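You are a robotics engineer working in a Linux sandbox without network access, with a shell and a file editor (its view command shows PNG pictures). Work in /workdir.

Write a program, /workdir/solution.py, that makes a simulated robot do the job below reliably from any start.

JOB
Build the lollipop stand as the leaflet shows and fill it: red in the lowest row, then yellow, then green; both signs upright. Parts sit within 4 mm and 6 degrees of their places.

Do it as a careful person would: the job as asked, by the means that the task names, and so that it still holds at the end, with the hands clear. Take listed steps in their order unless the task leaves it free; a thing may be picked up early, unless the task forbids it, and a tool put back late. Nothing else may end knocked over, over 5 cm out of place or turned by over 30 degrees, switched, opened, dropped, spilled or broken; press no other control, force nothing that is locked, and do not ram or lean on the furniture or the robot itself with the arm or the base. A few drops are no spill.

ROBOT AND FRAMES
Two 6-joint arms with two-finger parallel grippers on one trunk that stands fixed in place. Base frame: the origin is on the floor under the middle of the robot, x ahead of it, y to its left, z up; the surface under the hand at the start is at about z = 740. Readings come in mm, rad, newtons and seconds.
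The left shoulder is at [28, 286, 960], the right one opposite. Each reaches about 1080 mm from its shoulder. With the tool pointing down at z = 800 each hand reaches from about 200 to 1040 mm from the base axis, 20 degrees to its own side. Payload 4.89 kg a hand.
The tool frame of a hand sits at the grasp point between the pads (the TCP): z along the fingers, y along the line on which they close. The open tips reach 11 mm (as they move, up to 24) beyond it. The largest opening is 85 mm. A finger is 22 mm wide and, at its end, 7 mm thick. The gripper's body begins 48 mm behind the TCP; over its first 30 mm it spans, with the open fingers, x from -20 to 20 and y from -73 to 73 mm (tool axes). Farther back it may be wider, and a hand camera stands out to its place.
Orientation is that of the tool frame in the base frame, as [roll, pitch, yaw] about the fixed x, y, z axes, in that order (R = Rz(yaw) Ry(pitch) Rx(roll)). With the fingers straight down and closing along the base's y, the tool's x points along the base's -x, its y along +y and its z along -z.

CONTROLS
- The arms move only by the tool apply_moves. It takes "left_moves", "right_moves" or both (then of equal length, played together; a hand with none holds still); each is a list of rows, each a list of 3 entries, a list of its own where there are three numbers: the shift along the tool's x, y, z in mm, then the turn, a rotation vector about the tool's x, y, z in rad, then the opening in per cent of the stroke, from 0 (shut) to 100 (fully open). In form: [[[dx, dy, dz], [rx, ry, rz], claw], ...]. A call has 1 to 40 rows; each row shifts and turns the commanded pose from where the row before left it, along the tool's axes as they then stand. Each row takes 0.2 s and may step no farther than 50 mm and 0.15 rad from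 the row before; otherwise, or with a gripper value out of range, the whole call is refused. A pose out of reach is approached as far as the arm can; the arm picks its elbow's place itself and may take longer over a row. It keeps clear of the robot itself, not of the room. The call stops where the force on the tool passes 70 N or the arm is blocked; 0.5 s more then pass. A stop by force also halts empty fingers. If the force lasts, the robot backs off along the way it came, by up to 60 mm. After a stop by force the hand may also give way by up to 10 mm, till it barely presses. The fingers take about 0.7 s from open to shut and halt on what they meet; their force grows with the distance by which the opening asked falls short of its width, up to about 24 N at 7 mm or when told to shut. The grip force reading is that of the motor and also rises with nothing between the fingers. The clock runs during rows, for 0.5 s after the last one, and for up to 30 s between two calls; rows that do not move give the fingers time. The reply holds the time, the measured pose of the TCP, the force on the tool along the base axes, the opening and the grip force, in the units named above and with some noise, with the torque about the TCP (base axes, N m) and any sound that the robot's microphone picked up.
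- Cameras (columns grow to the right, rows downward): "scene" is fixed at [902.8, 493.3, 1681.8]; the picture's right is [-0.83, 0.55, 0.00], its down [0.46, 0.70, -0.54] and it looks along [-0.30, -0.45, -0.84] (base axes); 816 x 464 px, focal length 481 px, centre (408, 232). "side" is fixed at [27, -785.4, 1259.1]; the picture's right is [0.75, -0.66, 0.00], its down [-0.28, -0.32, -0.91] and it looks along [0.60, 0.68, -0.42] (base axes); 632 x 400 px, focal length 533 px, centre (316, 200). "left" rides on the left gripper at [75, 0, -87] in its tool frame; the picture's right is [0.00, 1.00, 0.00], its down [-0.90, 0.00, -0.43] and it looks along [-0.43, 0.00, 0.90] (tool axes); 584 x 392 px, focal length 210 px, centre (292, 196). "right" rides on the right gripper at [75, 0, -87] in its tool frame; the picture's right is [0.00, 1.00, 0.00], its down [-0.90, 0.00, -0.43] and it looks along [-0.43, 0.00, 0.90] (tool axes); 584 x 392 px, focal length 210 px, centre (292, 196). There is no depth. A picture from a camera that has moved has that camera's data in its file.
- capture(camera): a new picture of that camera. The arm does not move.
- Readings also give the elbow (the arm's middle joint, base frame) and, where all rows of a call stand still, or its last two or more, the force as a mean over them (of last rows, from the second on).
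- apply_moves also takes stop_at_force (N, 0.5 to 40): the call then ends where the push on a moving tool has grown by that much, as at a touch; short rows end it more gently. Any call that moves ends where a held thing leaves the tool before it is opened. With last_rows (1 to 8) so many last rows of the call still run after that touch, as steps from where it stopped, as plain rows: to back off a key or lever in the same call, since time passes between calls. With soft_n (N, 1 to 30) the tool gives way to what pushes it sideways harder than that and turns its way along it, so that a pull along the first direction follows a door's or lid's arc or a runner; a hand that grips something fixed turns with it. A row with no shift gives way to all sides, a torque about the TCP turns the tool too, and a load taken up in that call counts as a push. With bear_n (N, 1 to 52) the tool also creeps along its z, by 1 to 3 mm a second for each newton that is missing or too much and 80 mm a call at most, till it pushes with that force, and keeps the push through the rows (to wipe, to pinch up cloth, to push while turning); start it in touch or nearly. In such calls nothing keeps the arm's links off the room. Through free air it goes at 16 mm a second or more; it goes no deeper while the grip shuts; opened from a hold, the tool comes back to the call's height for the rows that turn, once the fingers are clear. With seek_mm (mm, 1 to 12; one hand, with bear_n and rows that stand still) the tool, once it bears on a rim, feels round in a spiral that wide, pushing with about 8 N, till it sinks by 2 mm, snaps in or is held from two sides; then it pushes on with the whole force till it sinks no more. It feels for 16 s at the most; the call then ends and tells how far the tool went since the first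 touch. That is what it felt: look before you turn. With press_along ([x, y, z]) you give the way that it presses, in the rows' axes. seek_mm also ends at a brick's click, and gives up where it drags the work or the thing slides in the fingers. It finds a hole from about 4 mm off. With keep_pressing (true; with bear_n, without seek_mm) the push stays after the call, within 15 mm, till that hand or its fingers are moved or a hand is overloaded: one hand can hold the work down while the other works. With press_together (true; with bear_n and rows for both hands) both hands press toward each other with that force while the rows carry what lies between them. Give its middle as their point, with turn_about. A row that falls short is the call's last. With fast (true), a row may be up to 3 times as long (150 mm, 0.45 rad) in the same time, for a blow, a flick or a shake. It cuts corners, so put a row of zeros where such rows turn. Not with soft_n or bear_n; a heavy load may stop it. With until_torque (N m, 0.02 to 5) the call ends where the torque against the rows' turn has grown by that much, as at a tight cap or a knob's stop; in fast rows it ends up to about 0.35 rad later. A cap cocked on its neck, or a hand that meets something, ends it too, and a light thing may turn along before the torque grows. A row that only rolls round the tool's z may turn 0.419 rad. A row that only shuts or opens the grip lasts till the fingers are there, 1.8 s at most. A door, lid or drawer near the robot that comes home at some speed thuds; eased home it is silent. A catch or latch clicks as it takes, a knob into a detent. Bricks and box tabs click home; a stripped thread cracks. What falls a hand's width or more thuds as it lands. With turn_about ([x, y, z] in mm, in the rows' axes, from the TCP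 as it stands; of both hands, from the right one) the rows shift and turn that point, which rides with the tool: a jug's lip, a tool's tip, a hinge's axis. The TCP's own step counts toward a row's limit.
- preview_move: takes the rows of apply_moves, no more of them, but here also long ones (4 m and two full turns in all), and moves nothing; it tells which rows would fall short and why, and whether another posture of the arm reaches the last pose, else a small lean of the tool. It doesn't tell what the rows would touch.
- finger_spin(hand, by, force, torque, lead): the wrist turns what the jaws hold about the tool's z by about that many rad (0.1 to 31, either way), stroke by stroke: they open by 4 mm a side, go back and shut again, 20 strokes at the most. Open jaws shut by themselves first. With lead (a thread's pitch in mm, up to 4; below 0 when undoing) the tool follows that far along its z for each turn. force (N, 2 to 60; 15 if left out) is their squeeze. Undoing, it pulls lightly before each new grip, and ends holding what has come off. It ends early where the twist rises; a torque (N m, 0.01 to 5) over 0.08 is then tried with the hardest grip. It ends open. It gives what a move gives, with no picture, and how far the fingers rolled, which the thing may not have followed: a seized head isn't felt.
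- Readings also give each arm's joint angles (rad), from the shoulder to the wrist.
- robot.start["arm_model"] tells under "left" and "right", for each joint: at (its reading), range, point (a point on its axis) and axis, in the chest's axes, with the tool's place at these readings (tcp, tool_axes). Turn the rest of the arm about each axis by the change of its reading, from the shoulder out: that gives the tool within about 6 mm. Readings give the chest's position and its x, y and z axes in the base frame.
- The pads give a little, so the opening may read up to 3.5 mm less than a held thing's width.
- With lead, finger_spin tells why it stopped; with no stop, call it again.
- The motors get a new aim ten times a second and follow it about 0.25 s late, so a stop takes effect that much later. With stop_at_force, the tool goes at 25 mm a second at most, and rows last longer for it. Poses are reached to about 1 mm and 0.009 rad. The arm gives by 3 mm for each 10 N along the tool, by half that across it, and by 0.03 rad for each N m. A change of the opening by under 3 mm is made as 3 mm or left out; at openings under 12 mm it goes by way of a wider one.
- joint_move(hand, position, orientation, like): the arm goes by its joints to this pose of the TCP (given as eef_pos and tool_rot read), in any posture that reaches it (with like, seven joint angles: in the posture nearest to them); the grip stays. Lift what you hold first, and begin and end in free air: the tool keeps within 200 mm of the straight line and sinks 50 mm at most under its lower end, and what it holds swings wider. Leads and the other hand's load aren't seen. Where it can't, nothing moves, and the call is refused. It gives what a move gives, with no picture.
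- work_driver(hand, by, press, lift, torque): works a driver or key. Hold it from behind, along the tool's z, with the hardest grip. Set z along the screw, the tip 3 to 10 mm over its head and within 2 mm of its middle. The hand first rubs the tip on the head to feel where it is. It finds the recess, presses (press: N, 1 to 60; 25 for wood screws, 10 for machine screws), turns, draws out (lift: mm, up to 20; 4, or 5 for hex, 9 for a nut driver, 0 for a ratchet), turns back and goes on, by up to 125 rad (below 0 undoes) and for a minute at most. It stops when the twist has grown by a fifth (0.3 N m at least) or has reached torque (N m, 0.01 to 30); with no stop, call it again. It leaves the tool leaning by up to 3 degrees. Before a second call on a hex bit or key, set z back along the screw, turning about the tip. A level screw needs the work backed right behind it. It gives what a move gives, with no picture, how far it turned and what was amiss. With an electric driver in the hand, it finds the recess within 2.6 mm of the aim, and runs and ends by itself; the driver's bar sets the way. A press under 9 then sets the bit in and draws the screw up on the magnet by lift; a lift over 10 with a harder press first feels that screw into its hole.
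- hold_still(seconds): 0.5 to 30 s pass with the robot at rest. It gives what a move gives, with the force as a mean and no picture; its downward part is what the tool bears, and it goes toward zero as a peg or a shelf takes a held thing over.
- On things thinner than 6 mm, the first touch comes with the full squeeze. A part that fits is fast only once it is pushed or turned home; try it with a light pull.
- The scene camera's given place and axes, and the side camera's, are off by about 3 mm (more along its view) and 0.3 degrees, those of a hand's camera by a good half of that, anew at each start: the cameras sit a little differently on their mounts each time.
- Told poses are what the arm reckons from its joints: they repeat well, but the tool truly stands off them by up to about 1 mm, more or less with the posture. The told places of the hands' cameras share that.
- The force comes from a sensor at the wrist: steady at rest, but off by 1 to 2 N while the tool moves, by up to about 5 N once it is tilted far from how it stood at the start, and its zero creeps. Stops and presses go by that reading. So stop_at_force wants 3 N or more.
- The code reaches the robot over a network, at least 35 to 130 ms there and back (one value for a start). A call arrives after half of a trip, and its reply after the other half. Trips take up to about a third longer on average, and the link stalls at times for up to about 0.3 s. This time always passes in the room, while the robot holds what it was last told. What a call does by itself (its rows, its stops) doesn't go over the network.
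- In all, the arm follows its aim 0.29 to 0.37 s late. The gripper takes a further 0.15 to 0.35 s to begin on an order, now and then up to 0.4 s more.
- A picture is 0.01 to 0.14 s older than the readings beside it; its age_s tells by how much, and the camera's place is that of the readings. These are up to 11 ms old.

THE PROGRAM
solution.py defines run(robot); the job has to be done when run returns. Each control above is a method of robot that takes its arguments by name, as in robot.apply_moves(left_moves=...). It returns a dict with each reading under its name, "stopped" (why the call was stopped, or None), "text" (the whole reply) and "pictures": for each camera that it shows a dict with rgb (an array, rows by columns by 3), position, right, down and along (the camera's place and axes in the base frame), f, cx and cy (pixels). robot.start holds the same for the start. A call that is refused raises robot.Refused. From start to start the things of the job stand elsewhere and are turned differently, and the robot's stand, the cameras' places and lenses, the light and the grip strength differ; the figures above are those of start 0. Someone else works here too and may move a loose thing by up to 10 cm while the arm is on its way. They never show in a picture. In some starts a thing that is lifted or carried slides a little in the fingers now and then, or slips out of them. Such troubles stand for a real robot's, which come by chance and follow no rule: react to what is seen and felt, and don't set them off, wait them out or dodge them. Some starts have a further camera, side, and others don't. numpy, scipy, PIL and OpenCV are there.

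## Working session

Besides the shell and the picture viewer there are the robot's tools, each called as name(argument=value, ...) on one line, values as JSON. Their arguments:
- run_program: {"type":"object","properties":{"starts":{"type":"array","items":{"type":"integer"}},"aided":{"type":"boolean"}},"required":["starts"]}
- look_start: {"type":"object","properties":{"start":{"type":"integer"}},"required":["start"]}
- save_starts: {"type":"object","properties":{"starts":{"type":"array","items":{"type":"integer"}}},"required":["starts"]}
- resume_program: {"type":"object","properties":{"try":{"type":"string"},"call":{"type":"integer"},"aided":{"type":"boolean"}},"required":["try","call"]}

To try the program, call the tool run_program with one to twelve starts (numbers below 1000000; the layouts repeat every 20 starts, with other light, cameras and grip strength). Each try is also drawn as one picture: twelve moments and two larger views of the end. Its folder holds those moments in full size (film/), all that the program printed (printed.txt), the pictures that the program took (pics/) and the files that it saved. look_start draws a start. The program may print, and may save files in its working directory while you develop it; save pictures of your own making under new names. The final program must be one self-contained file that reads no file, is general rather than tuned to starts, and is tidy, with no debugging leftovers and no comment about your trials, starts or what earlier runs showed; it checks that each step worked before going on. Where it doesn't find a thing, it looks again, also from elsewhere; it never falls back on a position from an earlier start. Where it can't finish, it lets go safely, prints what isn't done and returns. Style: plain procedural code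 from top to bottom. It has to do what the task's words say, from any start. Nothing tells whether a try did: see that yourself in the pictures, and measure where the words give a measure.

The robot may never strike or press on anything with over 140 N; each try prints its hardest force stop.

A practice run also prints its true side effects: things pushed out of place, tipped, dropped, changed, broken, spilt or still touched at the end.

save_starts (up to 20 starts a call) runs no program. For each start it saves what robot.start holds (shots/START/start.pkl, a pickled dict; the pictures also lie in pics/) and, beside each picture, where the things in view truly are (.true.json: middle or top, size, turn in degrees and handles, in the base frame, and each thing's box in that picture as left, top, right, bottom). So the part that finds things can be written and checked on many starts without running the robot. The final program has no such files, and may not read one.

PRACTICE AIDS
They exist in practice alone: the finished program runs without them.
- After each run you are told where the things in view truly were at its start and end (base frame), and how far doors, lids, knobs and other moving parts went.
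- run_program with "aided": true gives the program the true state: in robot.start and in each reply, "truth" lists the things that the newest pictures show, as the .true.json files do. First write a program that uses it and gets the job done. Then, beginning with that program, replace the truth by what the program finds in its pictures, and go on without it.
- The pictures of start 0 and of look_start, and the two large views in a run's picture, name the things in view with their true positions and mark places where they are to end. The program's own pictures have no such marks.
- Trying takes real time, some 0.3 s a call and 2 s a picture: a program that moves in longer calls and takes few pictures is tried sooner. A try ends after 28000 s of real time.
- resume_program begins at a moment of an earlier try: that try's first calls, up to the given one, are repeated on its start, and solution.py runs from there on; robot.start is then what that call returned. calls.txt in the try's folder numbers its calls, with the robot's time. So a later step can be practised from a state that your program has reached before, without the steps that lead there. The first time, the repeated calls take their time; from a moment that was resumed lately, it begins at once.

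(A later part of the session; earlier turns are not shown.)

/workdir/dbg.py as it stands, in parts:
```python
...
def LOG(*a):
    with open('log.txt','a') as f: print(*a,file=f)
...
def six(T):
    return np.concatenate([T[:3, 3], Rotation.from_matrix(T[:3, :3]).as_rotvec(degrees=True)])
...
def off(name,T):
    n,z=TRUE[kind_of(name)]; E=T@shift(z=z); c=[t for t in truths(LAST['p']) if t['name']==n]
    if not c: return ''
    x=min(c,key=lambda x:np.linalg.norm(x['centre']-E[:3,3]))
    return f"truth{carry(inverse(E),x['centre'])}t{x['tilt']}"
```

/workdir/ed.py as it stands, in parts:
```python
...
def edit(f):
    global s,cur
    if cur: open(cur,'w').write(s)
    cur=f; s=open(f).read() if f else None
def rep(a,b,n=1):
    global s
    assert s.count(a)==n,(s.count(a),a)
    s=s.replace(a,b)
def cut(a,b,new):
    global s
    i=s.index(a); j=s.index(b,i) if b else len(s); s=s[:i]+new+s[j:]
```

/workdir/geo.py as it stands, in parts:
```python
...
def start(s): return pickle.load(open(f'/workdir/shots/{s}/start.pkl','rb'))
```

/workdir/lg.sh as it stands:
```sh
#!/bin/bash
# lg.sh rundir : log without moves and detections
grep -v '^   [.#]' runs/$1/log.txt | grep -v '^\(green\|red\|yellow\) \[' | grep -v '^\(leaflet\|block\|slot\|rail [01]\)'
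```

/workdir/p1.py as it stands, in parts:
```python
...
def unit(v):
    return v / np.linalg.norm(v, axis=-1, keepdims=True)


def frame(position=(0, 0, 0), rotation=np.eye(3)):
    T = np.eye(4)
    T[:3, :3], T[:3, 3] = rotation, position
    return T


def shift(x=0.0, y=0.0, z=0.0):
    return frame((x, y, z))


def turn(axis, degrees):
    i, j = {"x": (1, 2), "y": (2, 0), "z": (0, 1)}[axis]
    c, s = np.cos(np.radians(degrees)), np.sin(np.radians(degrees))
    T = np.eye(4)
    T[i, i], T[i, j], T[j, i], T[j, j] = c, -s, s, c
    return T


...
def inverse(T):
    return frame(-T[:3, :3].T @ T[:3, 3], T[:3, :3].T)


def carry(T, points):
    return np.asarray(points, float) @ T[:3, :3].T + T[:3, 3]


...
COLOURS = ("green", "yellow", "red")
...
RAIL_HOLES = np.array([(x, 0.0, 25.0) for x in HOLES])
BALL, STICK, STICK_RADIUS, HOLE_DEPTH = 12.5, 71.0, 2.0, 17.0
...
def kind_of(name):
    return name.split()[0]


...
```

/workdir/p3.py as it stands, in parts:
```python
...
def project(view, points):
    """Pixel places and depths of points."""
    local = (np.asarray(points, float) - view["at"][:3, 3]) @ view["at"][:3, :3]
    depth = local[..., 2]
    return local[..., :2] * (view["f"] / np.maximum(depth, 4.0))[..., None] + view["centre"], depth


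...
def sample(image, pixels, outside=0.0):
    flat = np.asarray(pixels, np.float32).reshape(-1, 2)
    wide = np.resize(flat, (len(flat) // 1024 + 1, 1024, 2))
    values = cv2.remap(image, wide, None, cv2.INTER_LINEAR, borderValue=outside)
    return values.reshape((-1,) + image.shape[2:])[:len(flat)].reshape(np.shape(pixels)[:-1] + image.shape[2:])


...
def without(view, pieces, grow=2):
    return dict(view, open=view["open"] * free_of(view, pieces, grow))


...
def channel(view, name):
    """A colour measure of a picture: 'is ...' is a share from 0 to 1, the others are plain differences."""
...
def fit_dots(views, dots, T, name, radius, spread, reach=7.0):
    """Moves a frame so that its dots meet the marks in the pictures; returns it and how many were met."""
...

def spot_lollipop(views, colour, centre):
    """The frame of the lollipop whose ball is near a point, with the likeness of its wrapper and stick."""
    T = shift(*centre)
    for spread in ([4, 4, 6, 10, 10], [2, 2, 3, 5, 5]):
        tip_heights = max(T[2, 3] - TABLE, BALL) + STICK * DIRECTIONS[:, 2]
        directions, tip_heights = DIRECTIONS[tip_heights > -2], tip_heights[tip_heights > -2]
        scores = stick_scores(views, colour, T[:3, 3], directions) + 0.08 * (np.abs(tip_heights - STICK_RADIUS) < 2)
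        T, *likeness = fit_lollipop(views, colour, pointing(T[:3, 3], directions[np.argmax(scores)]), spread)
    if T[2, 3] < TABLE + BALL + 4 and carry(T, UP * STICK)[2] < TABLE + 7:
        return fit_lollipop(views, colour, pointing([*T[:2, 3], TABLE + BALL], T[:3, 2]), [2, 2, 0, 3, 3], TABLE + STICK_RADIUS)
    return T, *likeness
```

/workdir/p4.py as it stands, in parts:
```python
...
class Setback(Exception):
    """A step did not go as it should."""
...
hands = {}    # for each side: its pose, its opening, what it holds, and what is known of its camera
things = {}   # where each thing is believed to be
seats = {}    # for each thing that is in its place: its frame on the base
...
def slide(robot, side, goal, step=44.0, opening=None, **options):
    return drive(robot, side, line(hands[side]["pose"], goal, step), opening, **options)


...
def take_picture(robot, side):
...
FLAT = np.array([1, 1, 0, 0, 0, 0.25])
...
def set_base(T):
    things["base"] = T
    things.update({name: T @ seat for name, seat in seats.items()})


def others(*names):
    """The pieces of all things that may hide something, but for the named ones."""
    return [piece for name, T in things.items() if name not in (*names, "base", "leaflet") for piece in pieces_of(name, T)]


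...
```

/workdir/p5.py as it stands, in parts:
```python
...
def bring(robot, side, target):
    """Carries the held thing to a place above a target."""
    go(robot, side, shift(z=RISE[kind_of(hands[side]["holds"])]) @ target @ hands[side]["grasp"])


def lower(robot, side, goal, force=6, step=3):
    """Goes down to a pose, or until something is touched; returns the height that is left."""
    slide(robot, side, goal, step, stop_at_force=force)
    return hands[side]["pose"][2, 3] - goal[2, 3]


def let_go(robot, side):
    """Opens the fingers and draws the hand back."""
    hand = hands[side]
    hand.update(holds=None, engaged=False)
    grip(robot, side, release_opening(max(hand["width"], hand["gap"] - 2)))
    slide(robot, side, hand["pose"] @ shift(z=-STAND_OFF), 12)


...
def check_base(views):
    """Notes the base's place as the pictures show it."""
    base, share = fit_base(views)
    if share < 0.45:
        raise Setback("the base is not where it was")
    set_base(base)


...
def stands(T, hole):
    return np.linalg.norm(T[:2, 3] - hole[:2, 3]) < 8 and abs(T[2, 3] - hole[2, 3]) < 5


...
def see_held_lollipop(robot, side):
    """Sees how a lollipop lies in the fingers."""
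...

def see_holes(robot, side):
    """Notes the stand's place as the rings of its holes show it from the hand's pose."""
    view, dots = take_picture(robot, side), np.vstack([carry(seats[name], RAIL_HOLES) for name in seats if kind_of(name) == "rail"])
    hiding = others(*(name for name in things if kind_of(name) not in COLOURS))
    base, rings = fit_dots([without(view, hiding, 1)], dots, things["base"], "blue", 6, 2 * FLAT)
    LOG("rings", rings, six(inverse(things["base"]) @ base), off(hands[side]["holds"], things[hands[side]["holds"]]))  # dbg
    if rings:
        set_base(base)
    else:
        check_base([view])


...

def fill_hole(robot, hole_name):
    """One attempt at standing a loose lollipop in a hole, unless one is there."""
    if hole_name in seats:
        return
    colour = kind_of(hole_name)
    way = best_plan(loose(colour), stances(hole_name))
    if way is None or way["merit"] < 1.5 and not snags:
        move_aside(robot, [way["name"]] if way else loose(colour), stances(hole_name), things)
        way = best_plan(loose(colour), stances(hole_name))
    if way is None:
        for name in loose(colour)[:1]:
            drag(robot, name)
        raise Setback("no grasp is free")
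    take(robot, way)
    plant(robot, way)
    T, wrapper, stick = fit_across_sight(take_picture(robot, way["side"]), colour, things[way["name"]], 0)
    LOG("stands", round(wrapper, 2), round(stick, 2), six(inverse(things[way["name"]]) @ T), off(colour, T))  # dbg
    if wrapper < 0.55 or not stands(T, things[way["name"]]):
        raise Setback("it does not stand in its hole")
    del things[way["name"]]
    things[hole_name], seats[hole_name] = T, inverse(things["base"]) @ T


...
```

```bash
cd /workdir && cat > e1.py <<'EOF'
exec(open('ed.py').read())
edit('p3.py')
rep('''def spot_lollipop(''','''def fit_stick_sideways(view, T):
    """Swings a lollipop across the line of sight until its stick's two edges are met, be it lighter or darker than its ground."""
    across = unit(np.cross(T[:3, 2], view["at"][:3, 3] - T[:3, 3]))
    facing = frame(T[:3, 3], np.array([np.cross(across, T[:3, 2]), across, T[:3, 2]]).T)
    frames = [facing @ shift(y=y) @ turn("x", angle) for angle in np.arange(-20, 20.1, 0.5) for y in (-0.5, 0, 0.5)]
    points = [[(0, y, z) for y in (-2.8, -1.2, 1.2, 2.8)] for z in range(29, 70)]
    shades = sample(channel(view, "shade"), project(view, np.array([carry(F, points) for F in frames]))[0])
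    contrasts = np.minimum(np.abs(shades[..., [0, 3]] - shades[..., [1, 2]]), 0.25).mean((1, 2))
    return frames[np.argmax(contrasts)] @ inverse(facing) @ T


def spot_lollipop(''')
edit('p5.py')
rep("hole[:2, 3]) < 8 and","hole[:2, 3]) < 12 and")
cut('def see_holes(','def fill_hole(','''def see_stick_and_holes(robot, side):
    """Notes from over a hole how the held lollipop's stick has swung, and where the rings of the holes are."""
    hand, view = hands[side], take_picture(robot, side)
    held = fit_stick_sideways(view, view["tool"] @ inverse(hand["grasp"]))
    LOG("swing", six(hand["grasp"] @ inverse(view["tool"]) @ held), off(hand["holds"], held))  # dbg
    hand["grasp"] = inverse(held) @ view["tool"]
    dots = np.vstack([carry(seats[name], RAIL_HOLES) for name in seats if kind_of(name) == "rail"])
    hiding = others(*(name for name in things if kind_of(name) not in COLOURS))
    base, rings = fit_dots([without(view, hiding, 1)], dots, things["base"], "blue", 6, 2 * FLAT)
    LOG("rings", rings, six(inverse(things["base"]) @ base))  # dbg
    if rings:
        set_base(base)
    else:
        check_base([view])


def plant(robot, way):
    """Stands the held lollipop in its hole."""
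    side, hand, seat = way["side"], hands[way["side"]], inverse(things["base"]) @ way["target"]
    offsets = [(0, 0)] + [(radius, angle) for radius, step in ((2.2, 90), (4.2, 60), (6.5, 180)) for angle in range(0, 360, step)]
    see_held_lollipop(robot, side)
    bring(robot, side, way["target"])
    for tries in (5, len(offsets)):
        slide(robot, side, shift(z=HOLE_DEPTH + 11) @ things["base"] @ seat @ hand["grasp"], 4, stop_at_force=5)
        see_stick_and_holes(robot, side)
        for radius, angle in offsets[:tries]:
            goal = things["base"] @ seat @ turn("z", angle) @ shift(radius) @ turn("z", -angle) @ hand["grasp"]
            slide(robot, side, shift(z=HOLE_DEPTH + 7) @ goal)
            left = lower(robot, side, shift(z=1.5) @ goal, 7)
            LOG("left", radius, angle, round(left, 1))  # dbg
            if left < 7:
                let_go(robot, side)
                things[way["name"]] = things["base"] @ seat
                return
            slide(robot, side, shift(z=10) @ hand["pose"])
    raise Setback("the stick does not find the hole")


''')
edit(None)
EOF
python e1.py && cat ed.py res.py && tail -40 exp.py
```

```text
cur=None; s=None
def edit(f):
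    global s,cur
    if cur: open(cur,'w').write(s)
    cur=f; s=open(f).read() if f else None
def rep(a,b,n=1):
    global s
    assert s.count(a)==n,(s.count(a),a)
    s=s.replace(a,b)
def cut(a,b,new):
    global s
    i=s.index(a); j=s.index(b,i) if b else len(s); s=s[:i]+new+s[j:]

def restore(robot, D, k):
    M=[json.loads(l) for l in open('/workdir/runs/'+D+'/meta.jsonl')]; m=M[k]
    import pickle
    for side in SIDES: hands[side]={"opening":85.0,"holds":None,"width":0.0}
    things.update({a:np.array(b) for a,b in m['things'].items()})
    seats.update({a:inverse(things['base'])@things[a] for a in m['seats']})
    import glob,os
    F=sorted([f for f in glob.glob('/workdir/runs/'+D+'/pics/*.json') if not os.path.basename(f).startswith('000')],key=lambda f:int(os.path.basename(f).split('_')[0]))
    for side in SIDES:
        j=max(i for i,x in enumerate(M) if x['side']==side); told=camera_frame(json.load(open(F[j])))
        hands[side].update(tint=np.float32(M[j]['tint']),correction=inverse(told)@np.array(M[j]['at']),mount=inverse(np.array(M[j]['tool']))@told)
    h=hands[m['side']]; h['holds']=m['holds']; h['opening']=0 if m['holds'] else m['gap']; h['width']=m['gap']
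    note(robot.hold_still(seconds=0.5)); LAST['n']=m['n']+1
    return m

def run(robot):
    for side in SIDES:
        hands[side] = {"opening": 85.0, "holds": None, "engaged": False, "width": 0.0}
    note(robot.start)
    things["base"]=lying(3000,0,0)
    for side in SIDES: go(robot, side, REST[side], 85)
    rng=np.random.default_rng(0); out=[]
    for side in SIDES:
        ob=TABLE_TOP+surroundings(side)
        P=np.array([lying(rng.uniform(330,900),rng.uniform(-550,550),rng.uniform(0,360),rng.uniform(790,1000))@turn('y',rng.uniform(0,75))@turn('z',rng.choice([0,180,rng.uniform(0,360)]))@DOWN for _ in range(1500)])
        P=P[clearance(side,P,40,ob)>2][:350]
        for T in P:
            w=route(side,hands[side]['pose'],T,85,ob)
            if not w or len(w)>40: continue
            rows=[];aim=hands[side]['pose']
            for S in w:
                step,aim=inverse(aim)@S,S
                rows.append([step[:3, 3].tolist(), Rotation.from_matrix(step[:3, :3]).as_rotvec().tolist(), 100])
            r=robot.preview_move(**{side+'_moves':rows})
            out.append(dict(side=side,way=[S.tolist() for S in w],text=r['text']))
    json.dump(out,open('prev.json','w'))
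```

```bash
cd /workdir && cat > exp.py <<'EOF'

# ---- practice harness: lets parts fall on purpose to test the recovery
DROPS={'cheek':1,'plate':1,'rail':0,'sign':1}
SKIP=True
_run=run; _bring=bring; ARM=[None]
class Dropper:
    def __init__(s,r): s.r=r; s.start=r.start; s.rng=np.random.default_rng(int(abs(r.start['pictures']['scene']['position'][0])*10))
    def __getattr__(s,n): return getattr(s.r,n)
    def apply_moves(s,**k):
        side=ARM[0]
        if side and side+'_moves' in k:
            ARM[0]=None; rows=k[side+'_moves']; i=int(s.rng.uniform(0,1)*len(rows))
            LOG('DROP at row',i,'of',len(rows))
            rows=rows[:i+4]
            for row in rows[i:]: row[2]=min(100,(hands[side]['width']+16)/0.85)
            s.r.apply_moves(**{side+'_moves':rows})
            s.r.hold_still(seconds=1.5)
            return s.r.apply_moves(**{side+'_moves':[[[0,0,0],[0,0,0],0]]})
        return s.r.apply_moves(**k)
def bring(robot,side,target):
    k=kind_of(hands[side]['holds'])
    if DROPS.get(k):
        DROPS[k]-=1; ARM[0]=side
    _bring(robot,side,target)
if SKIP:
    def fill_rows(robot): pass
def run(robot): _run(Dropper(robot))
EOF
./build.sh p1.py p2.py p3.py dbg.py p4.py p5.py exp.py
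```

```text
(no output)
```

run_program(starts=[11,12,13,15], aided=true)

```text
start 11: the program ran to its end; ended at 1473 s after 626 calls; force stops 0; side effects: none; picture: runs/025_start11/film.png
truly, at the start (base frame, mm): stand base middle [659.0, 58.0, 749.0], turned -92.0 degrees; stepped cheek middle [771.0, 406.0, 826.0], turned -92.0 degrees; stepped cheek middle [725.0, 407.0, 826.0], turned -92.0 degrees; price plate middle [721.0, 282.0, 767.0], turned -92.0 degrees; pink sign middle [814.0, 364.0, 793.0], turned -92.0 degrees; white rail middle [562.0, 319.0, 752.0], turned -89.0 degrees; strawberry lollipop middle [570.0, -298.0, 748.0], turned -26.0 degrees; strawberry lollipop middle [469.0, -105.0, 748.0], turned -146.0 degrees; strawberry lollipop middle [839.0, 37.0, 748.0], turned -159.0 degrees; strawberry lollipop middle [504.0, -370.0, 748.0], turned -159.0 degrees; white rail middle [630.0, 358.0, 752.0], turned -89.0 degrees; lemon lollipop middle [814.0, -253.0, 748.0], turned -161.0 degrees; lemon lollipop middle [810.0, -174.0, 748.0], turned -102.0 degrees; lemon lollipop middle [858.0, -403.0, 748.0], turned 179.0 degrees; lemon lollipop middle [426.0, -222.0, 748.0], turned -35.0 degrees; white rail middle [430.0, 165.0, 752.0], turned 77.0 degrees
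truly, at the end (base frame, mm): stand base middle [659.0, 58.0, 749.0], turned -92.0 degrees; stepped cheek middle [671.0, 157.0, 826.0], turned -2.0 degrees; stepped cheek middle [664.0, -43.0, 826.0], turned -2.0 degrees; price plate middle [578.0, 60.0, 767.0], turned 88.0 degrees; pink sign middle [765.0, 492.0, 742.0], turned -24.0 degrees; white rail middle [700.0, 56.0, 831.0], turned -92.0 degrees; strawberry lollipop middle [570.0, -298.0, 748.0], turned -26.0 degrees; strawberry lollipop middle [469.0, -105.0, 748.0], turned -146.0 degrees; strawberry lollipop middle [839.0, 37.0, 748.0], turned -159.0 degrees; strawberry lollipop middle [504.0, -370.0, 748.0], turned -159.0 degrees; white rail middle [658.0, 58.0, 807.0], turned -92.0 degrees; lemon lollipop middle [814.0, -253.0, 748.0], turned -161.0 degrees; lemon lollipop middle [810.0, -174.0, 748.0], turned -102.0 degrees; lemon lollipop middle [858.0, -403.0, 748.0], turned 179.0 degrees; lemon lollipop middle [426.0, -222.0, 748.0], turned -35.0 degrees; white rail middle [616.0, 59.0, 783.0], turned 88.0 degrees
a cheek: it slipped out of the fingers
the price plate: it slipped out of the fingers
the sign: the arm did not get there (None)
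the sign: no grasp is free
the sign: no grasp is free
the sign: no grasp is free
the sign: no grasp is free
the sign: no grasp is free
the sign: no grasp is free
the sign: no grasp is free
Not done: the sign, and the steps after it.

start 12: the program ran to its end; ended at 1108 s after 485 calls; force stops 0; side effects: none; picture: runs/025_start12/film.png
truly, at the start (base frame, mm): stand base middle [671.0, -80.0, 749.0], turned -179.0 degrees; stepped cheek middle [808.0, 235.0, 826.0], turned -88.0 degrees; stepped cheek middle [762.0, 233.0, 826.0], turned -88.0 degrees; price plate middle [767.0, 108.0, 767.0], turned -88.0 degrees; pink sign middle [854.0, 196.0, 793.0], turned -88.0 degrees; white rail middle [468.0, 130.0, 752.0], turned -80.0 degrees; strawberry lollipop middle [387.0, -154.0, 748.0], turned 178.0 degrees; strawberry lollipop middle [461.0, -38.0, 748.0], turned 98.0 degrees; strawberry lollipop middle [772.0, -344.0, 748.0], turned 170.0 degrees; strawberry lollipop middle [736.0, -350.0, 748.0], turned -176.0 degrees; white rail middle [544.0, 157.0, 752.0], turned -84.0 degrees; lemon lollipop middle [448.0, -346.0, 748.0], turned -78.0 degrees; lemon lollipop middle [705.0, -263.0, 748.0], turned -179.0 degrees; lemon lollipop middle [580.0, -577.0, 748.0], turned -159.0 degrees; lemon lollipop middle [753.0, -481.0, 748.0], turned -15.0 degrees; white rail middle [693.0, 168.0, 752.0], turned -87.0 degrees
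truly, at the end (base frame, mm): stand base middle [671.0, -80.0, 749.0], turned -179.0 degrees; stepped cheek middle [771.0, -87.0, 826.0], turned -89.0 degrees; stepped cheek middle [571.0, -90.0, 826.0], turned -89.0 degrees; price plate middle [669.0, 1.0, 767.0], turned 0.0 degrees; pink sign middle [672.0, -150.0, 923.0], turned -179.0 degrees; white rail middle [671.0, -120.0, 831.0], turned -179.0 degrees; strawberry lollipop middle [387.0, -154.0, 748.0], turned 178.0 degrees; strawberry lollipop middle [461.0, -38.0, 748.0], turned 98.0 degrees; strawberry lollipop middle [772.0, -344.0, 748.0], turned 170.0 degrees; strawberry lollipop middle [736.0, -350.0, 748.0], turned -176.0 degrees; white rail middle [671.0, -79.0, 807.0], turned -179.0 degrees; lemon lollipop middle [448.0, -346.0, 748.0], turned -78.0 degrees; lemon lollipop middle [705.0, -263.0, 748.0], turned -179.0 degrees; lemon lollipop middle [580.0, -577.0, 748.0], turned -159.0 degrees; lemon lollipop middle [753.0, -481.0, 748.0], turned -15.0 degrees; white rail middle [670.0, -36.0, 783.0], turned -179.0 degrees
a cheek: it slipped out of the fingers
the price plate: it slipped out of the fingers
the price plate: it is not seen in the fingers
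the sign: it slipped out of the fingers
The stand is built and filled.

start 13: the program ran to its end; ended at 1269 s after 547 calls; force stops 0; side effects: none; picture: runs/025_start13/film.png
truly, at the start (base frame, mm): stand base middle [670.0, -33.0, 749.0], turned -114.0 degrees; stepped cheek middle [761.0, 313.0, 826.0], turned -94.0 degrees; stepped cheek middle [715.0, 316.0, 826.0], turned -94.0 degrees; price plate middle [706.0, 192.0, 767.0], turned -94.0 degrees; pink sign middle [802.0, 270.0, 793.0], turned -94.0 degrees; white rail middle [437.0, 279.0, 752.0], turned -124.0 degrees; strawberry lollipop middle [739.0, -366.0, 748.0], turned -137.0 degrees; strawberry lollipop middle [410.0, 51.0, 748.0], turned 24.0 degrees; strawberry lollipop middle [778.0, -400.0, 748.0], turned -151.0 degrees; strawberry lollipop middle [701.0, -255.0, 748.0], turned 18.0 degrees; white rail middle [572.0, 279.0, 752.0], turned -85.0 degrees; lemon lollipop middle [455.0, -193.0, 748.0], turned 30.0 degrees; lemon lollipop middle [774.0, -242.0, 748.0], turned -50.0 degrees; lemon lollipop middle [707.0, -437.0, 748.0], turned -13.0 degrees; lemon lollipop middle [408.0, -344.0, 748.0], turned 24.0 degrees; white rail middle [653.0, 278.0, 752.0], turned -91.0 degrees
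truly, at the end (base frame, mm): stand base middle [670.0, -33.0, 749.0], turned -114.0 degrees; stepped cheek middle [761.0, 313.0, 826.0], turned -94.0 degrees; stepped cheek middle [593.0, -165.0, 772.0], turned -28.0 degrees; price plate middle [706.0, 192.0, 767.0], turned -94.0 degrees; pink sign middle [802.0, 270.0, 793.0], turned -94.0 degrees; white rail middle [437.0, 279.0, 752.0], turned -124.0 degrees; strawberry lollipop middle [739.0, -366.0, 748.0], turned -137.0 degrees; strawberry lollipop middle [410.0, 51.0, 748.0], turned 24.0 degrees; strawberry lollipop middle [778.0, -400.0, 748.0], turned -151.0 degrees; strawberry lollipop middle [701.0, -255.0, 748.0], turned 18.0 degrees; white rail middle [572.0, 279.0, 752.0], turned -85.0 degrees; lemon lollipop middle [455.0, -193.0, 748.0], turned 30.0 degrees; lemon lollipop middle [774.0, -242.0, 748.0], turned -50.0 degrees; lemon lollipop middle [707.0, -437.0, 748.0], turned -13.0 degrees; lemon lollipop middle [408.0, -344.0, 748.0], turned 24.0 degrees; white rail middle [653.0, 278.0, 752.0], turned -91.0 degrees
a cheek: it slipped out of the fingers
a cheek: the arm did not get there (None)
a cheek: the arm did not get there (None)
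a cheek: the arm did not get there (None)
a cheek: the arm did not get there (None)
a cheek: the arm did not get there (None)
a cheek: the arm did not get there (None)
a cheek: the arm did not get there (None)
Not done: a cheek, and the steps after it.

start 15: the program ran to its end; ended at 2450 s after 1046 calls; force stops 0; side effects: none; picture: runs/025_start15/film.png
truly, at the start (base frame, mm): stand base middle [598.0, -117.0, 749.0], turned -89.0 degrees; stepped cheek middle [769.0, 224.0, 826.0], turned -105.0 degrees; stepped cheek middle [724.0, 235.0, 826.0], turned -105.0 degrees; price plate middle [693.0, 114.0, 767.0], turned -105.0 degrees; pink sign middle [801.0, 174.0, 793.0], turned -105.0 degrees; white rail middle [378.0, 64.0, 752.0], turned 177.0 degrees; strawberry lollipop middle [804.0, -529.0, 748.0], turned -33.0 degrees; strawberry lollipop middle [443.0, -130.0, 748.0], turned -10.0 degrees; strawberry lollipop middle [748.0, -328.0, 748.0], turned 34.0 degrees; strawberry lollipop middle [457.0, -478.0, 748.0], turned 172.0 degrees; white rail middle [369.0, 216.0, 752.0], turned -75.0 degrees; lemon lollipop middle [519.0, -326.0, 748.0], turned -165.0 degrees; lemon lollipop middle [400.0, -519.0, 748.0], turned -178.0 degrees; lemon lollipop middle [770.0, -145.0, 748.0], turned -119.0 degrees; lemon lollipop middle [432.0, -350.0, 748.0], turned 153.0 degrees; white rail middle [571.0, 213.0, 752.0], turned -119.0 degrees
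truly, at the end (base frame, mm): stand base middle [585.0, -132.0, 749.0], turned -97.0 degrees; stepped cheek middle [605.0, -33.0, 826.0], turned -7.0 degrees; stepped cheek middle [582.0, -232.0, 826.0], turned -7.0 degrees; price plate middle [504.0, -123.0, 767.0], turned 83.0 degrees; pink sign middle [327.0, -282.0, 742.0], turned -99.0 degrees; white rail middle [625.0, -136.0, 831.0], turned 83.0 degrees; strawberry lollipop middle [804.0, -529.0, 748.0], turned -33.0 degrees; strawberry lollipop middle [443.0, -130.0, 748.0], turned -10.0 degrees; strawberry lollipop middle [748.0, -328.0, 748.0], turned 34.0 degrees; strawberry lollipop middle [457.0, -478.0, 748.0], turned 172.0 degrees; white rail middle [584.0, -132.0, 807.0], turned -97.0 degrees; lemon lollipop middle [519.0, -326.0, 748.0], turned -165.0 degrees; lemon lollipop middle [400.0, -519.0, 748.0], turned -178.0 degrees; lemon lollipop middle [796.0, -140.0, 748.0], turned -148.0 degrees; lemon lollipop middle [432.0, -350.0, 748.0], turned 153.0 degrees; white rail middle [542.0, -127.0, 783.0], turned -97.0 degrees
a cheek: it slipped out of the fingers
the price plate: it slipped out of the fingers
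the price plate: it slipped out of the fingers
a rail: it slipped out of the fingers
a rail: the fingers did not close on it
the sign: it slipped out of the fingers
the sign: it is not where it should be
the sign: no grasp is free
the sign: no grasp is free
the sign: no grasp is free
the sign: no grasp is free
the sign: no grasp is free
the sign: no grasp is free
Not done: the sign, and the steps after it.
```

```bash
cd /workdir; f() { ./lg.sh $1 | grep -v '^\(base\|fit\|pre\|held\|rings\|hole\|stands\|site\|cal\|rack\|edge\|left\|doubt\)' | cut -c1-170; }; for s in 11 13 15; do echo "#### $s"; f 025_start$s | head -70; done
```

```text
#### 11
===== clearing the site
way right green 4 5.5 [ 20.7   0.   34.7   0.  -81.    0. ] 20 [ 650.3 -138.3  752.5]
===== a cheek
way left cheek 1 2.4 [-17.4   0.   83.5 178.5   0.  -23.5] 20 [725.2 407.2 747.1]
DROP at row 4 of 14
!!!!! a cheek it slipped out of the fingers
hunt cheek 1 1187 [ 699.1  247.9  768.2  -32.4 -107.9  105.1]
hunt cheek 1 2061 [ 698.3  247.3  768.1  -32.3 -108.1  104.9] [0.04, -1.0, -0.02] truth[ 1.4  1.6 -0.1]t90
way left cheek 1 -4.0 [-41.  -21.   82.4 -92.1 -92.1 -51.1] 74 [698.  248.5 767.5]
peer 5 0.92 [ 0.   4.1  0.6  3.  -0.  -0. ] [-0.6  0.6 -0.1 -0.5  0.3  1.3] truth[1.4 1.8 0.2]t1
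sits [ 0.9  0.6  1.4  0.2 -0.2 -0.5]
===== a cheek
way left cheek 2 1.0 [-17.4   0.   71.5 178.5   0.  -23.5] 20 [771.4 405.6 747.8]
sits [ 0.6 -0.6  1.6  0.1 -0.1  0. ]
===== the price plate
way left plate 5.7 [  0.   0.  44. 180.   0.   0.] 20 [722.5 282.1 747.8]
DROP at row 5 of 11
!!!!! the price plate it slipped out of the fingers
hunt plate 454 [602.6  64.6 763.   81.5 -57.7 -54.2]
hunt plate 607 [602.1  64.8 764.3  84.8 -61.1 -50.4] [0.02, 0.99, -0.17] truth[-0.5 -0.6  1.5]t90
print [0.64, 0.99]
way left plate -6.7 [  0.   16.1  30.4  92.1 -92.1  51.1] 85 [562.2  50.6 760.2]
peer 5 0.98 [-0.   1.3 -0.1  3.  -0.  -0. ] [ 0.5 -0.8  0.3  2.8 -0.7  0.5] truth[-0.2  0.6 -1.2]t3
sits [-0.6 -0.1  1.6  0.   0.2 -0.1]
===== a rail
way left rail 1 7.0 [  0.    0.   26.5 180.    0.    0. ] 40 [430.5 164.6 741.7]
sits [ 0.6 -0.7  1.6  0.   0.1  0. ]
===== a rail
way left rail 2 7.0 [  0.    0.   26.5 180.    0.    0. ] 40 [630.9 357.8 741.8]
sits [-0.6 -0.6  1.6  0.   0.1 -0.1]
===== a rail
way left rail 3 7.0 [  0.    0.   26.5 180.    0.    0. ] 40 [563.2 319.2 741.8]
sits [ 0.2 -0.3  1.8  0.   0.  -0. ]
===== the sign
way left sign 5.0 [  0.   0.  62. 180.   0.   0.] 20 [814.5 364.5 747.2]
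DROP at row 12 of 13
!!!!! the sign the arm did not get there (None)
hunt sign 761 [816.7 376.8 763.8  79.5  77.   63.7]
hunt sign 2129 [815.4 378.  764.1  78.   75.8  62.3] [-0.01, 0.98, -0.19] truth[ 0.6 -2.9  1.6]t103
print [1.0, 0.27]
drag sign left 85 14 13 [1262.6 -260.2    0.     0.     0.   101.2]
hunt sign 4038 [741.3 453.4 755.4  22.1 115.1 115.1] [-0.01, 1.0, 0.0] truth[ -7.5 -13.4  -2.9]t90
print [0.87, 0.46]
drag sign left 85 1 13 [-283.5  767.5    0.     0.     0.   -66.3]
!!!!! the sign no grasp is free
hunt sign 771 [740.5 441.  756.4  25.1 114.2 111.3]
hunt sign 2361 [743.  442.4 754.9 -87.9  18.2 -18.8] [0.0, -1.0, 0.01] truth[ 0.3 13.6  6.6]t90
print [0.88, 0.56]
drag sign left 85 1 13 [ 871.6 -448.6    0.     0.     0.    83.6]
!!!!! the sign no grasp is free
hunt sign 674 [740.5 442.1 754.5 -88.2  19.4 -19.6]
hunt sign 2298 [743.5 442.7 755.  -88.2  17.9 -18.4] [0.0, -1.0, 0.01] truth[ 0.4 13.4  6.1]t90
print [0.88, 0.56]
drag sign left 85 1 13 [ 871.7 -448.3    0.     0.     0.    83.6]
!!!!! the sign no grasp is free
hunt sign 836 [740.2 442.4 755.6  24.9 113.6 112.9]
hunt sign 2423 [741.  442.6 755.   24.2 113.2 114.3] [-0.0, 1.0, 0.01] truth[ -1.5 -13.6   7.3]t90
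print [0.88, 0.56]
drag sign left 85 1 13 [ 871.2 -448.9    0.     0.     0.    83.5]
!!!!! the sign no grasp is free
hunt sign 886 [740.2 443.6 756.3  24.4 114.9 111.9]
hunt sign 2438 [741.8 442.6 754.8 -87.7  18.4 -19. ] [0.0, -1.0, 0.02] truth[ 1.1 13.7  6.9]t90
print [0.88, 0.56]
drag sign left 85 1 13 [ 872.  -448.4    0.     0.     0.    83.6]
!!!!! the sign no grasp is free
hunt sign 773 [742.8 441.2 755.5 -89.3  19.2 -19.9]
hunt sign 2355 [781.9 529.4 756.   89.  -20.  -19.5] [0.0, 1.0, -0.01] truth[  0.5 -13.5  -6.3]t90
print [0.47, 0.87]
drag sign left 85 1 13 [-283.6  767.8    0.     0.     0.   -66.3]
!!!!! the sign no grasp is free
#### 13
===== clearing the site
===== a cheek
way left cheek 1 2.4 [-17.4   0.   79.5 178.5   0.  -23.5] 20 [714.  316.  746.9]
DROP at row 10 of 14
!!!!! a cheek it slipped out of the fingers
hunt cheek 1 1549 [ 634.3 -101.4  764.3  -28.3 -105.4  116.7]
hunt cheek 1 2240 [ 633.2 -101.8  764.3  -27.8 -104.7  117.2] [-0.02, -0.99, 0.11] truth[-0.1  0.6 -2. ]t82
way left cheek 1 -2.7 [-41.  -21.   82.4 -92.1  92.1  51.1] 74 [ 633.2 -101.1  762.8]
!!!!! a cheek the arm did not get there (None)
hunt cheek 1 1818 [ 633.1 -101.2  765.4  -27.8 -105.   116.3]
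hunt cheek 1 2386 [ 632.9 -101.1  764.9  -27.4 -104.9  116.4] [-0.01, -0.99, 0.1] truth[ 0.1  0.9 -1. ]t82
way left cheek 1 -3.3 [-41.  -21.   82.4 -92.1  92.1  51.1] 74 [ 632.9 -100.5  762.3]
!!!!! a cheek the arm did not get there (None)
hunt cheek 1 1584 [ 632.8 -101.8  763.2  -28.2 -104.9  117. ]
hunt cheek 1 2260 [ 631.9 -102.1  763.3  -28.1 -104.5  117.9] [-0.03, -0.99, 0.11] truth[ 0.   0.1 -2.2]t82
way left cheek 1 -2.7 [-41.  -21.   82.4 -92.1  92.1  51.1] 74 [ 631.6 -101.4  762.6]
!!!!! a cheek the arm did not get there (None)
hunt cheek 1 1758 [ 631.2  -99.7  763.9  -26.5 -104.3  117. ]
hunt cheek 1 2356 [ 630.4 -100.7  763.8  -27.4 -105.5  117. ] [-0.02, -0.99, 0.1] truth[-0.2 -0.5 -2.2]t82
way left cheek 1 -3.1 [-41.  -21.   82.4 -92.1  92.1  51.1] 74 [ 630.4 -100.4  762. ]
!!!!! a cheek the arm did not get there (None)
hunt cheek 1 1550 [ 631.   -97.8  763.1  -27.8 -104.8  118.6]
hunt cheek 1 2234 [ 630.4  -98.1  763.9  -26.7 -105.6  117.4] [-0.01, -0.99, 0.1] truth[ 0.3 -0.1 -1.7]t82
way left cheek 1 -3.2 [-41.  -21.   82.4 -92.1  92.1  51.1] 74 [630.3 -98.2 762.1]
!!!!! a cheek the arm did not get there (None)
hunt cheek 1 1814 [ 631.4  -97.4  763.8  -27.4 -105.1  117.1]
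hunt cheek 1 2399 [ 630.   -97.5  764.1  -26.9 -105.8  117.1] [-0.01, -1.0, 0.1] truth[-0.5 -0.2 -1.3]t82
way left cheek 1 -3.3 [-41.  -21.   82.4 -92.1  92.1  51.1] 74 [630.2 -97.3 762.4]
!!!!! a cheek the arm did not get there (None)
hunt cheek 1 1601 [ 630.3  -95.3  762.7  -25.9 -104.9  117.7]
hunt cheek 1 2276 [ 629.7  -96.3  763.9  -26.9 -106.   117.5] [-0.02, -1.0, 0.1] truth[ 0.  -0.5 -2.2]t82
way left cheek 1 -4.0 [-41.  -21.   82.4 -92.1 -92.1 -51.1] 74 [630.1 -95.7 761.7]
!!!!! a cheek the arm did not get there (None)
#### 15
===== clearing the site
===== a cheek
way left cheek 1 2.4 [ -17.4   -0.    83.5   -0.  -165.    -0. ] 20 [724.1 234.7 746.8]
DROP at row 20 of 40
!!!!! a cheek it slipped out of the fingers
hunt cheek 1 125 [ 813.6 -118.1  812.2   74.3  -52.4   70.3]
hunt cheek 1 194 [ 813.6 -192.4  740.8   -1.    -0.5  -80.2] [0.02, -0.01, 1.0] truth[ 2.  -0.3 -0.8]t0
way right cheek 1 2.4 [-17.4   0.   79.5 178.5   0.  -23.5] 20 [ 814.6 -191.6  741.5]
peer 3 0.97 [ 7.   0.  -3.4  0.  -6.   0. ] [ 7.4  2.4 -4.8  0.  -5.2  0. ] truth[-0.1 -1.  -1.1]t5
sits [ 0.9  1.   1.1  0.2 -0.6 -0.5]
===== a cheek
way left cheek 2 0.9 [ -17.4   -0.    71.5   -0.  -165.    -0. ] 20 [768.8 223.2 747. ]
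peer 3 0.87 [ 0.  0.  2. -0.  0.  0.] [-0.3 -0.1  3.7 -0.  -0.2 -0. ] truth[ 1.9 -0.4 -4.7]t0
sits [-0.   0.   0.8  0.3 -0.2  0. ]
===== the price plate
way left plate 5.7 [  0.   0.  44. 180.   0.   0.] 20 [692.8 113.8 746.6]
DROP at row 5 of 11
!!!!! the price plate it slipped out of the fingers
hunt plate 361 [648.4  69.3 747.4  54.9 -91.4 -90.8]
hunt plate 531 [648.   69.  745.   54.8 -93.2 -87.6] [0.0, 1.0, -0.06] truth[-0.9 -1.7  0.2]t90
print [0.97, 0.57]
way right plate -5.7 [ -0.   16.3  34.2 100.8 100.8 -41.8] 85 [648.3  70.2 742.3]
!!!!! the price plate it slipped out of the fingers
hunt plate 274 [ 535.  -130.1  764.8  -69.6  -71.7   70.1]
hunt plate 502 [ 533.1 -130.2  764.8  -74.8  -77.8   65.4] [0.01, -0.99, -0.16] truth[-1.2  1.3  0.6]t90
print [1.0, 0.66]
way right plate -5.7 [   0.   -16.3   34.2 -100.8  100.8   41.8] 85 [ 533.9 -130.6  763.2]
peer 3 1.0 [ 0.   4.4  2.7  9.   0.  -0. ] [ 0.4  6.   1.1  8.9 -0.5 -0.4] truth[ 1.4 -1.7 -0.5]t3
peer 3 1.0 [ 0.  -1.5  1.8 -3.  -0.   0. ] [ 0.  -2.  -0.1 -3.1 -0.1 -0.1] truth[ 1.3 -0.1 -0.5]t6
sits [  -0.9    1.1    0.7    1.7    0.  -179.9]
===== a rail
way left rail 2 7.0 [ -0.   -0.   26.5   0.  180.    0. ] 40 [571.3 212.5 741.1]
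sits [-0.7  0.2  0.6 -0.   0.   0.1]
===== a rail
way left rail 3 7.0 [  0.    0.   26.5 180.    0.    0. ] 40 [368.8 215.1 740.7]
sits [-0.9 -0.   0.8 -0.   0.   0.2]
===== a rail
way left rail 1 7.0 [ -0.   -0.   26.5   0.  180.    0. ] 40 [377.9  63.2 740.6]
!!!!! a rail it slipped out of the fingers
hunt rail 1 86 [387.4  80.5 741.8   0.    0.    8. ]
hunt rail 1 92 [385.8  79.9 740.2   0.    0.    7.5] [0.0, 0.0, 1.0] truth[-2.  -1.7 -0.7]t90
rolls 8 [-0.0, -1.0, -0.0]
way left rail 1 7.0 [  0.  -28.5  12.5 -90.   -0.   -0. ] 40 [385.1  65.7 752.6]
hunt rail 1 86 [420.  84. 740.   0.   0.  90.] [0.0, 0.0, 1.0] truth[ 2.  -1.  -0.5]t90
rolls 6 [0.0, 1.0, -0.0]
way left rail 1 7.0 [ 0.  28.5 12.5 90.   0.   0. ] 40 [408.4  85.7 752.1]
!!!!! a rail the fingers did not close on it
hunt rail 1 81 [375.9 173.8 740.    0.    0.   92. ]
hunt rail 1 91 [376.  174.  740.    0.    0.   91.1] [0.0, 0.0, 1.0] truth[-2.   2.  -0.5]t90
rolls 6 [-0.0, 1.0, 0.0]
way left rail 1 7.0 [  -0.    28.5   12.5    0.   127.3 -127.3] 40 [362.3 170.6 752.6]
hunt rail 1 86 [418.6 216.4 740.    0.    0.    0. ] [0.0, 0.0, 1.0] truth[ 2.4  2.6 -0.5]t0
rolls 16 [-0.0, -0.01, 1.0]
way left rail 1 7.0 [ -0.   -0.   26.5   0.  180.    0. ] 40 [421.2 218.8 741. ]
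sits [-0.5  0.5  0.9  0.   0.1 -0.1]
===== the sign
way left sign 5.0 [ -0.  -0.  62.   0. 180.   0.] 20 [800.8 173.2 746.7]
DROP at row 7 of 13
!!!!! the sign it slipped out of the fingers
hunt sign 204 [712.8 -35.4 762.6 -18.1 -20.6  83. ]
hunt sign 674 [718.8 -33.5 757.8 -18.6 -23.1  82.5] [0.07, -0.45, 0.89] truth[ 0.3  2.1 -5.8]t25
print [0.46, 0.35]
drag sign left 0 14 13 [775.3 737.4   0.   -0.   -0.  -93.5]
hunt sign 1669 [654.3 -53.8 942.5  57.9  83.3 -34.6] [-0.97, 0.19, -0.16] truth[153.6  24.1 -33. ]t15
print [0.11, 0.29]
!!!!! the sign it is not where it should be
hunt sign 416 [702.5  -9.  759.8  -1.7 -19.2 118.3]
hunt sign 883 [704.2  -9.7 755.7  15.9  -3.2 -60.8] [-0.09, 0.25, 0.96] truth[-0.9 -1.5 -5.3]t15
print [0.48, 0.29]
drag sign left 0 14 13 [-176.  -323.4    0.     0.     0.    35.5]
```

View /workdir/runs/025_start15/film.png

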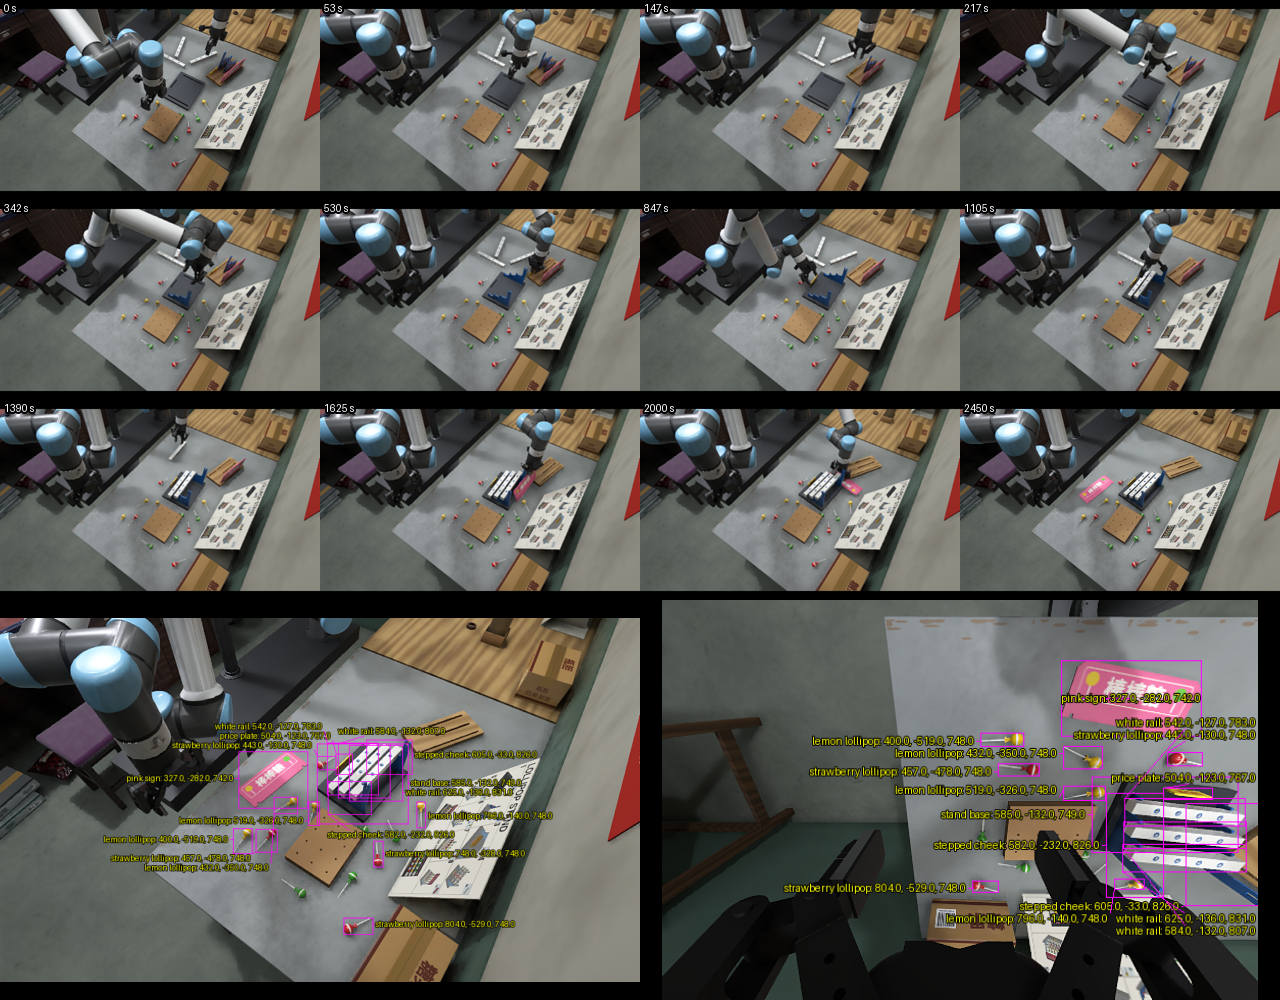

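```bash
cd /workdir && f() { ./lg.sh $1 | grep -v '^\(base\|fit\|pre\|held\|rings\|hole\|stands\|site\|cal\|rack\|edge\|left\|doubt\|print\)' | cut -c1-170; }; f 025_start15 | sed -n '62,110p' | grep -v '^hunt sign [0-9]* \[[^]]*\]$'; echo; grep -B9 -m1 '!!!!! a cheek the arm' runs/025_start13/log.txt | cut -c1-200; echo; grep -B6 -m1 '!!!!! the sign the arm' runs/025_start11/log.txt | cut -c1-200;  grep -A6 -m1 '^drag' runs/025_start11/log.txt | cut -c1-200; grep -A5 '^drag' runs/025_start12/log.txt | cut -c1-200; f 025_start12 | sed -n '/===== the sign/,$p'
```

```text
!!!!! the sign it is not where it should be
hunt sign 883 [704.2  -9.7 755.7  15.9  -3.2 -60.8] [-0.09, 0.25, 0.96] truth[-0.9 -1.5 -5.3]t15
drag sign left 0 14 13 [-176.  -323.4    0.     0.     0.    35.5]
hunt sign 337 [717.2 -26.3 818.1  29.7 -73.8 -41. ] [0.67, 0.71, 0.22] truth[-48.1 -12.6 -51.4]t43
drag sign right 0 14 13 [636.7 354.6   0.    0.    0.  -80.6]
hunt sign 324 [698.   -4.1 769.2  70.9  13.2  -8.6] [-0.26, 0.92, 0.31] truth[ 12.4  -5.6 -44. ]t65
drag sign left 85 3 13 [-28.6 -78.    0.    0.    0.    8.4]
hunt sign 4194 [686.6 -46.5 766.8  32.4 126.3  99.7] [0.03, 0.97, -0.24] truth[ 0.5 -1.1  1.7]t75
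drag sign left 85 4 13 [-26.  -59.5   0.    0.    0.    8.7]
hunt sign 4098 [ 669.1  -30.   763.8 -102.    10.1   -8.1] [0.0, -0.98, -0.21] truth[1.7 1.4 1.2]t77
drag sign left 85 2 13 [0. 0. 0. 0. 0. 0.]
!!!!! the sign no grasp is free
hunt sign 2939 [ 670.7  -30.6  766.  -102.5   10.3   -6.7] [-0.02, -0.97, -0.22] truth[0.8 3.  1.9]t77
drag sign left 85 14 13 [116.5 695.8   0.    0.    0.  -68.9]
hunt sign 8582 [409.1  22.1 744.7  13.7 121.4 118.9] [-0.01, 1.0, -0.02] truth[ 0.1 -1.8  0.7]t90
drag sign right 85 14 13 [236.2 233.4   0.    0.    0.  -87.2]
hunt sign 4439 [ 279.3 -174.4  744.5   71.7   65.6   66.8] [0.01, 1.0, 0.0] truth[ 0.1 -2.6  2.3]t90
drag sign right 85 6 13 [ 14.7 -74.8   0.    0.    0.   -5.5]
hunt sign 4531 [ 216.6 -210.1  878.6  -97.4   55.3   -3.5] [-0.42, -0.83, -0.37] truth[175.1  54.1   2. ]t90
drag sign right 85 14 13 [ 571.4 -319.1    0.    -0.    -0.  -110.6]
hunt sign 2276 [ 283.7 -273.2  743.2   74.7   61.6   62.7] [0.02, 1.0, -0.01] truth[-1.3 -0.9 -3.4]t90
drag sign right 85 2 13 [0. 0. 0. 0. 0. 0.]
!!!!! the sign no grasp is free
hunt sign 1610 [ 279.  -271.8  741.4  -64.    74.9  -77.1] [0.01, -1.0, 0.02] truth[2.3 0.6 1.5]t90
drag sign right 85 2 13 [0. 0. 0. 0. 0. 0.]
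!!!!! the sign no grasp is free
hunt sign 1669 [ 373.3 -286.9  743.4   64.7  -77.1  -75.6] [0.01, 1.0, -0.01] truth[ 2.9 -0.8 -1. ]t90
drag sign right 85 2 13 [0. 0. 0. 0. 0. 0.]
!!!!! the sign no grasp is free
hunt sign 1669 [ 373.4 -286.   743.4   65.   -77.3  -75.3] [0.01, 1.0, -0.02] truth[ 3.7 -0.5 -1. ]t90
drag sign right 85 2 13 [0. 0. 0. 0. 0. 0.]
!!!!! the sign no grasp is free
hunt sign 1748 [ 373.4 -287.1  743.6   65.1  -76.8  -75.7] [0.0, 1.0, -0.01] truth[ 2.6 -1.  -0.9]t90
drag sign right 85 2 13 [0. 0. 0. 0. 0. 0.]
!!!!! the sign no grasp is free

   .119 r t300 n10  at[ 524.9 -181.3 1043.9] err[ 0.4 -0.1  0.4  0.3  0.1 -0. ] F[-0.5, 1.2, 0.0] gap85.2  
   #120 picture 42 look<see_held
   .121 r t302 n6  at[ 585.5 -239.6 1044.6] err[-0.4 -0.3  0.2 -0.2 -0.4 -0.1] F[1.0, 2.6, 0.0] gap85.2  
   #122 picture 43 look<see_held
   .123 r t304 n6  at[ 668.1 -246.1 1044.5] err[-0.2  0.6  0.1  0.2  0.3  0.2] F[0.1, 2.9, -0.3] gap85.2  
   #124 picture 44 look<see_held
   .125 r t312 n32  at[ 658.5  -78.2 1076.5] err[ 0.1  0.4  0.6  0.2 -0.2 -0.4] F[-1.4, -2.1, -0.3] gap85.2  
   #126 picture 45 look<see_held
   .127 r t314 n9  at[ 521.6  -32.3 1097.8] err[-20.1  51.7 -51.6   0.   -0.3   0.2] F[-2.4, -1.2, 0.3] gap85.2  
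!!!!! a cheek the arm did not get there (None)

base 1 0.75 [ 0.3 -0.1  0.   0.   0.  -0. ] truth[-0.8  1.2  0. ]t0
   .397 l t881 n1  at[ 730.3   55.5 1004.1] err[ 0.4 -0.  -0.9  0.1  0.   0.2] F[-0.3, -0.4, -0.5] gap3.8  
   .398 l t883 n14 {'stop_at_force': 4} at[730.3  55.6 994.7] err[  0.5  -0.  -18.5  -0.1   0.4   0.4] F[0.6, -0.5, -1.0] gap3.8 stopped in row 7 (left hand): the force on the tool changed by as much 
   .399 l t884 n2  at[ 730.2   55.4 1006.6] err[ 0.3 -0.1 -0.4 -0.  -0.5 -0.2] F[-0.6, -0.4, -1.7] gap3.8  
   .400 l t885 n1  at[ 730.1   55.3 1006.4] err[ 0.2 -0.2 -0.2 -0.1  0.  -0.2] F[-0.4, 0.1, -1.5] gap3.8  
   .401 r t890 n17  at[ 540.7   37.3 1094.1] err[60.  42.2 -0.2 -6.1  2.2 10.2] F[-1.7, -1.8, 0.6] gap85.0  
!!!!! the sign the arm did not get there (None)
drag sign left 85 14 13 [1262.6 -260.2    0.     0.     0.   101.2]
   .438 l t989 n20  at[863.5 377.1 813. ] err[-0.3  0.3  0.2 -0.1  0.  -0.2] F[-0.4, 0.3, -1.2] gap85.0  
   .439 l t993 n21 {'stop_at_force': 4} at[863.3 377.1 767.9] err[ -0.1   0.3 -17.   -0.1   0.1  -0.1] F[-0.3, -0.5, -0.4] gap85.0 stopped in row 17 (left hand): the force on the tool changed by as mu
   .440 l t1002 n38 {'bear_n': 7} at[728.1 514.9 754.3] err[-1.1 -3.3 13.6  0.9  0.1  0.5] F[3.8, 1.8, 7.1] gap86.4  
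   .441 l t1002 n6  at[725.7 513.6 769.9] err[ 0.8  3.3 44.4 -0.7 -0.1 -0.5] F[-0.3, -0.1, -2.0] gap85.0 stopped in row 3 (left hand): the held thing left the tool; the commanded pose is now the measu
   .442 l t1005 n7  at[697.2 454.  920.6] err[-0.1 -0.  -0.3 -0.1  0.2  0.4] F[0.0, 0.3, -1.6] gap85.0  
   #443 picture 138 look<find_fallen
===== the sign
way left sign 5.0 [  0.   0.  62. 180.   0.   0.] 20 [854.1 196.  746.8]
DROP at row 7 of 18
!!!!! the sign it slipped out of the fingers
hunt sign 620 [799.   92.3 763.5   1.8  -2.4  64.4]
hunt sign 1770 [798.4  91.6 760.5   0.6   1.   63.5] [-0.01, 0.02, 1.0] truth[-0.2  1.3 -3. ]t0
way left sign 5.0 [ -0.  -0.  62.   0. 180.   0.] 20 [798.6  91.  758.5]
sits [0.8 0.6 0.8 0.2 0.1 0.3]
```

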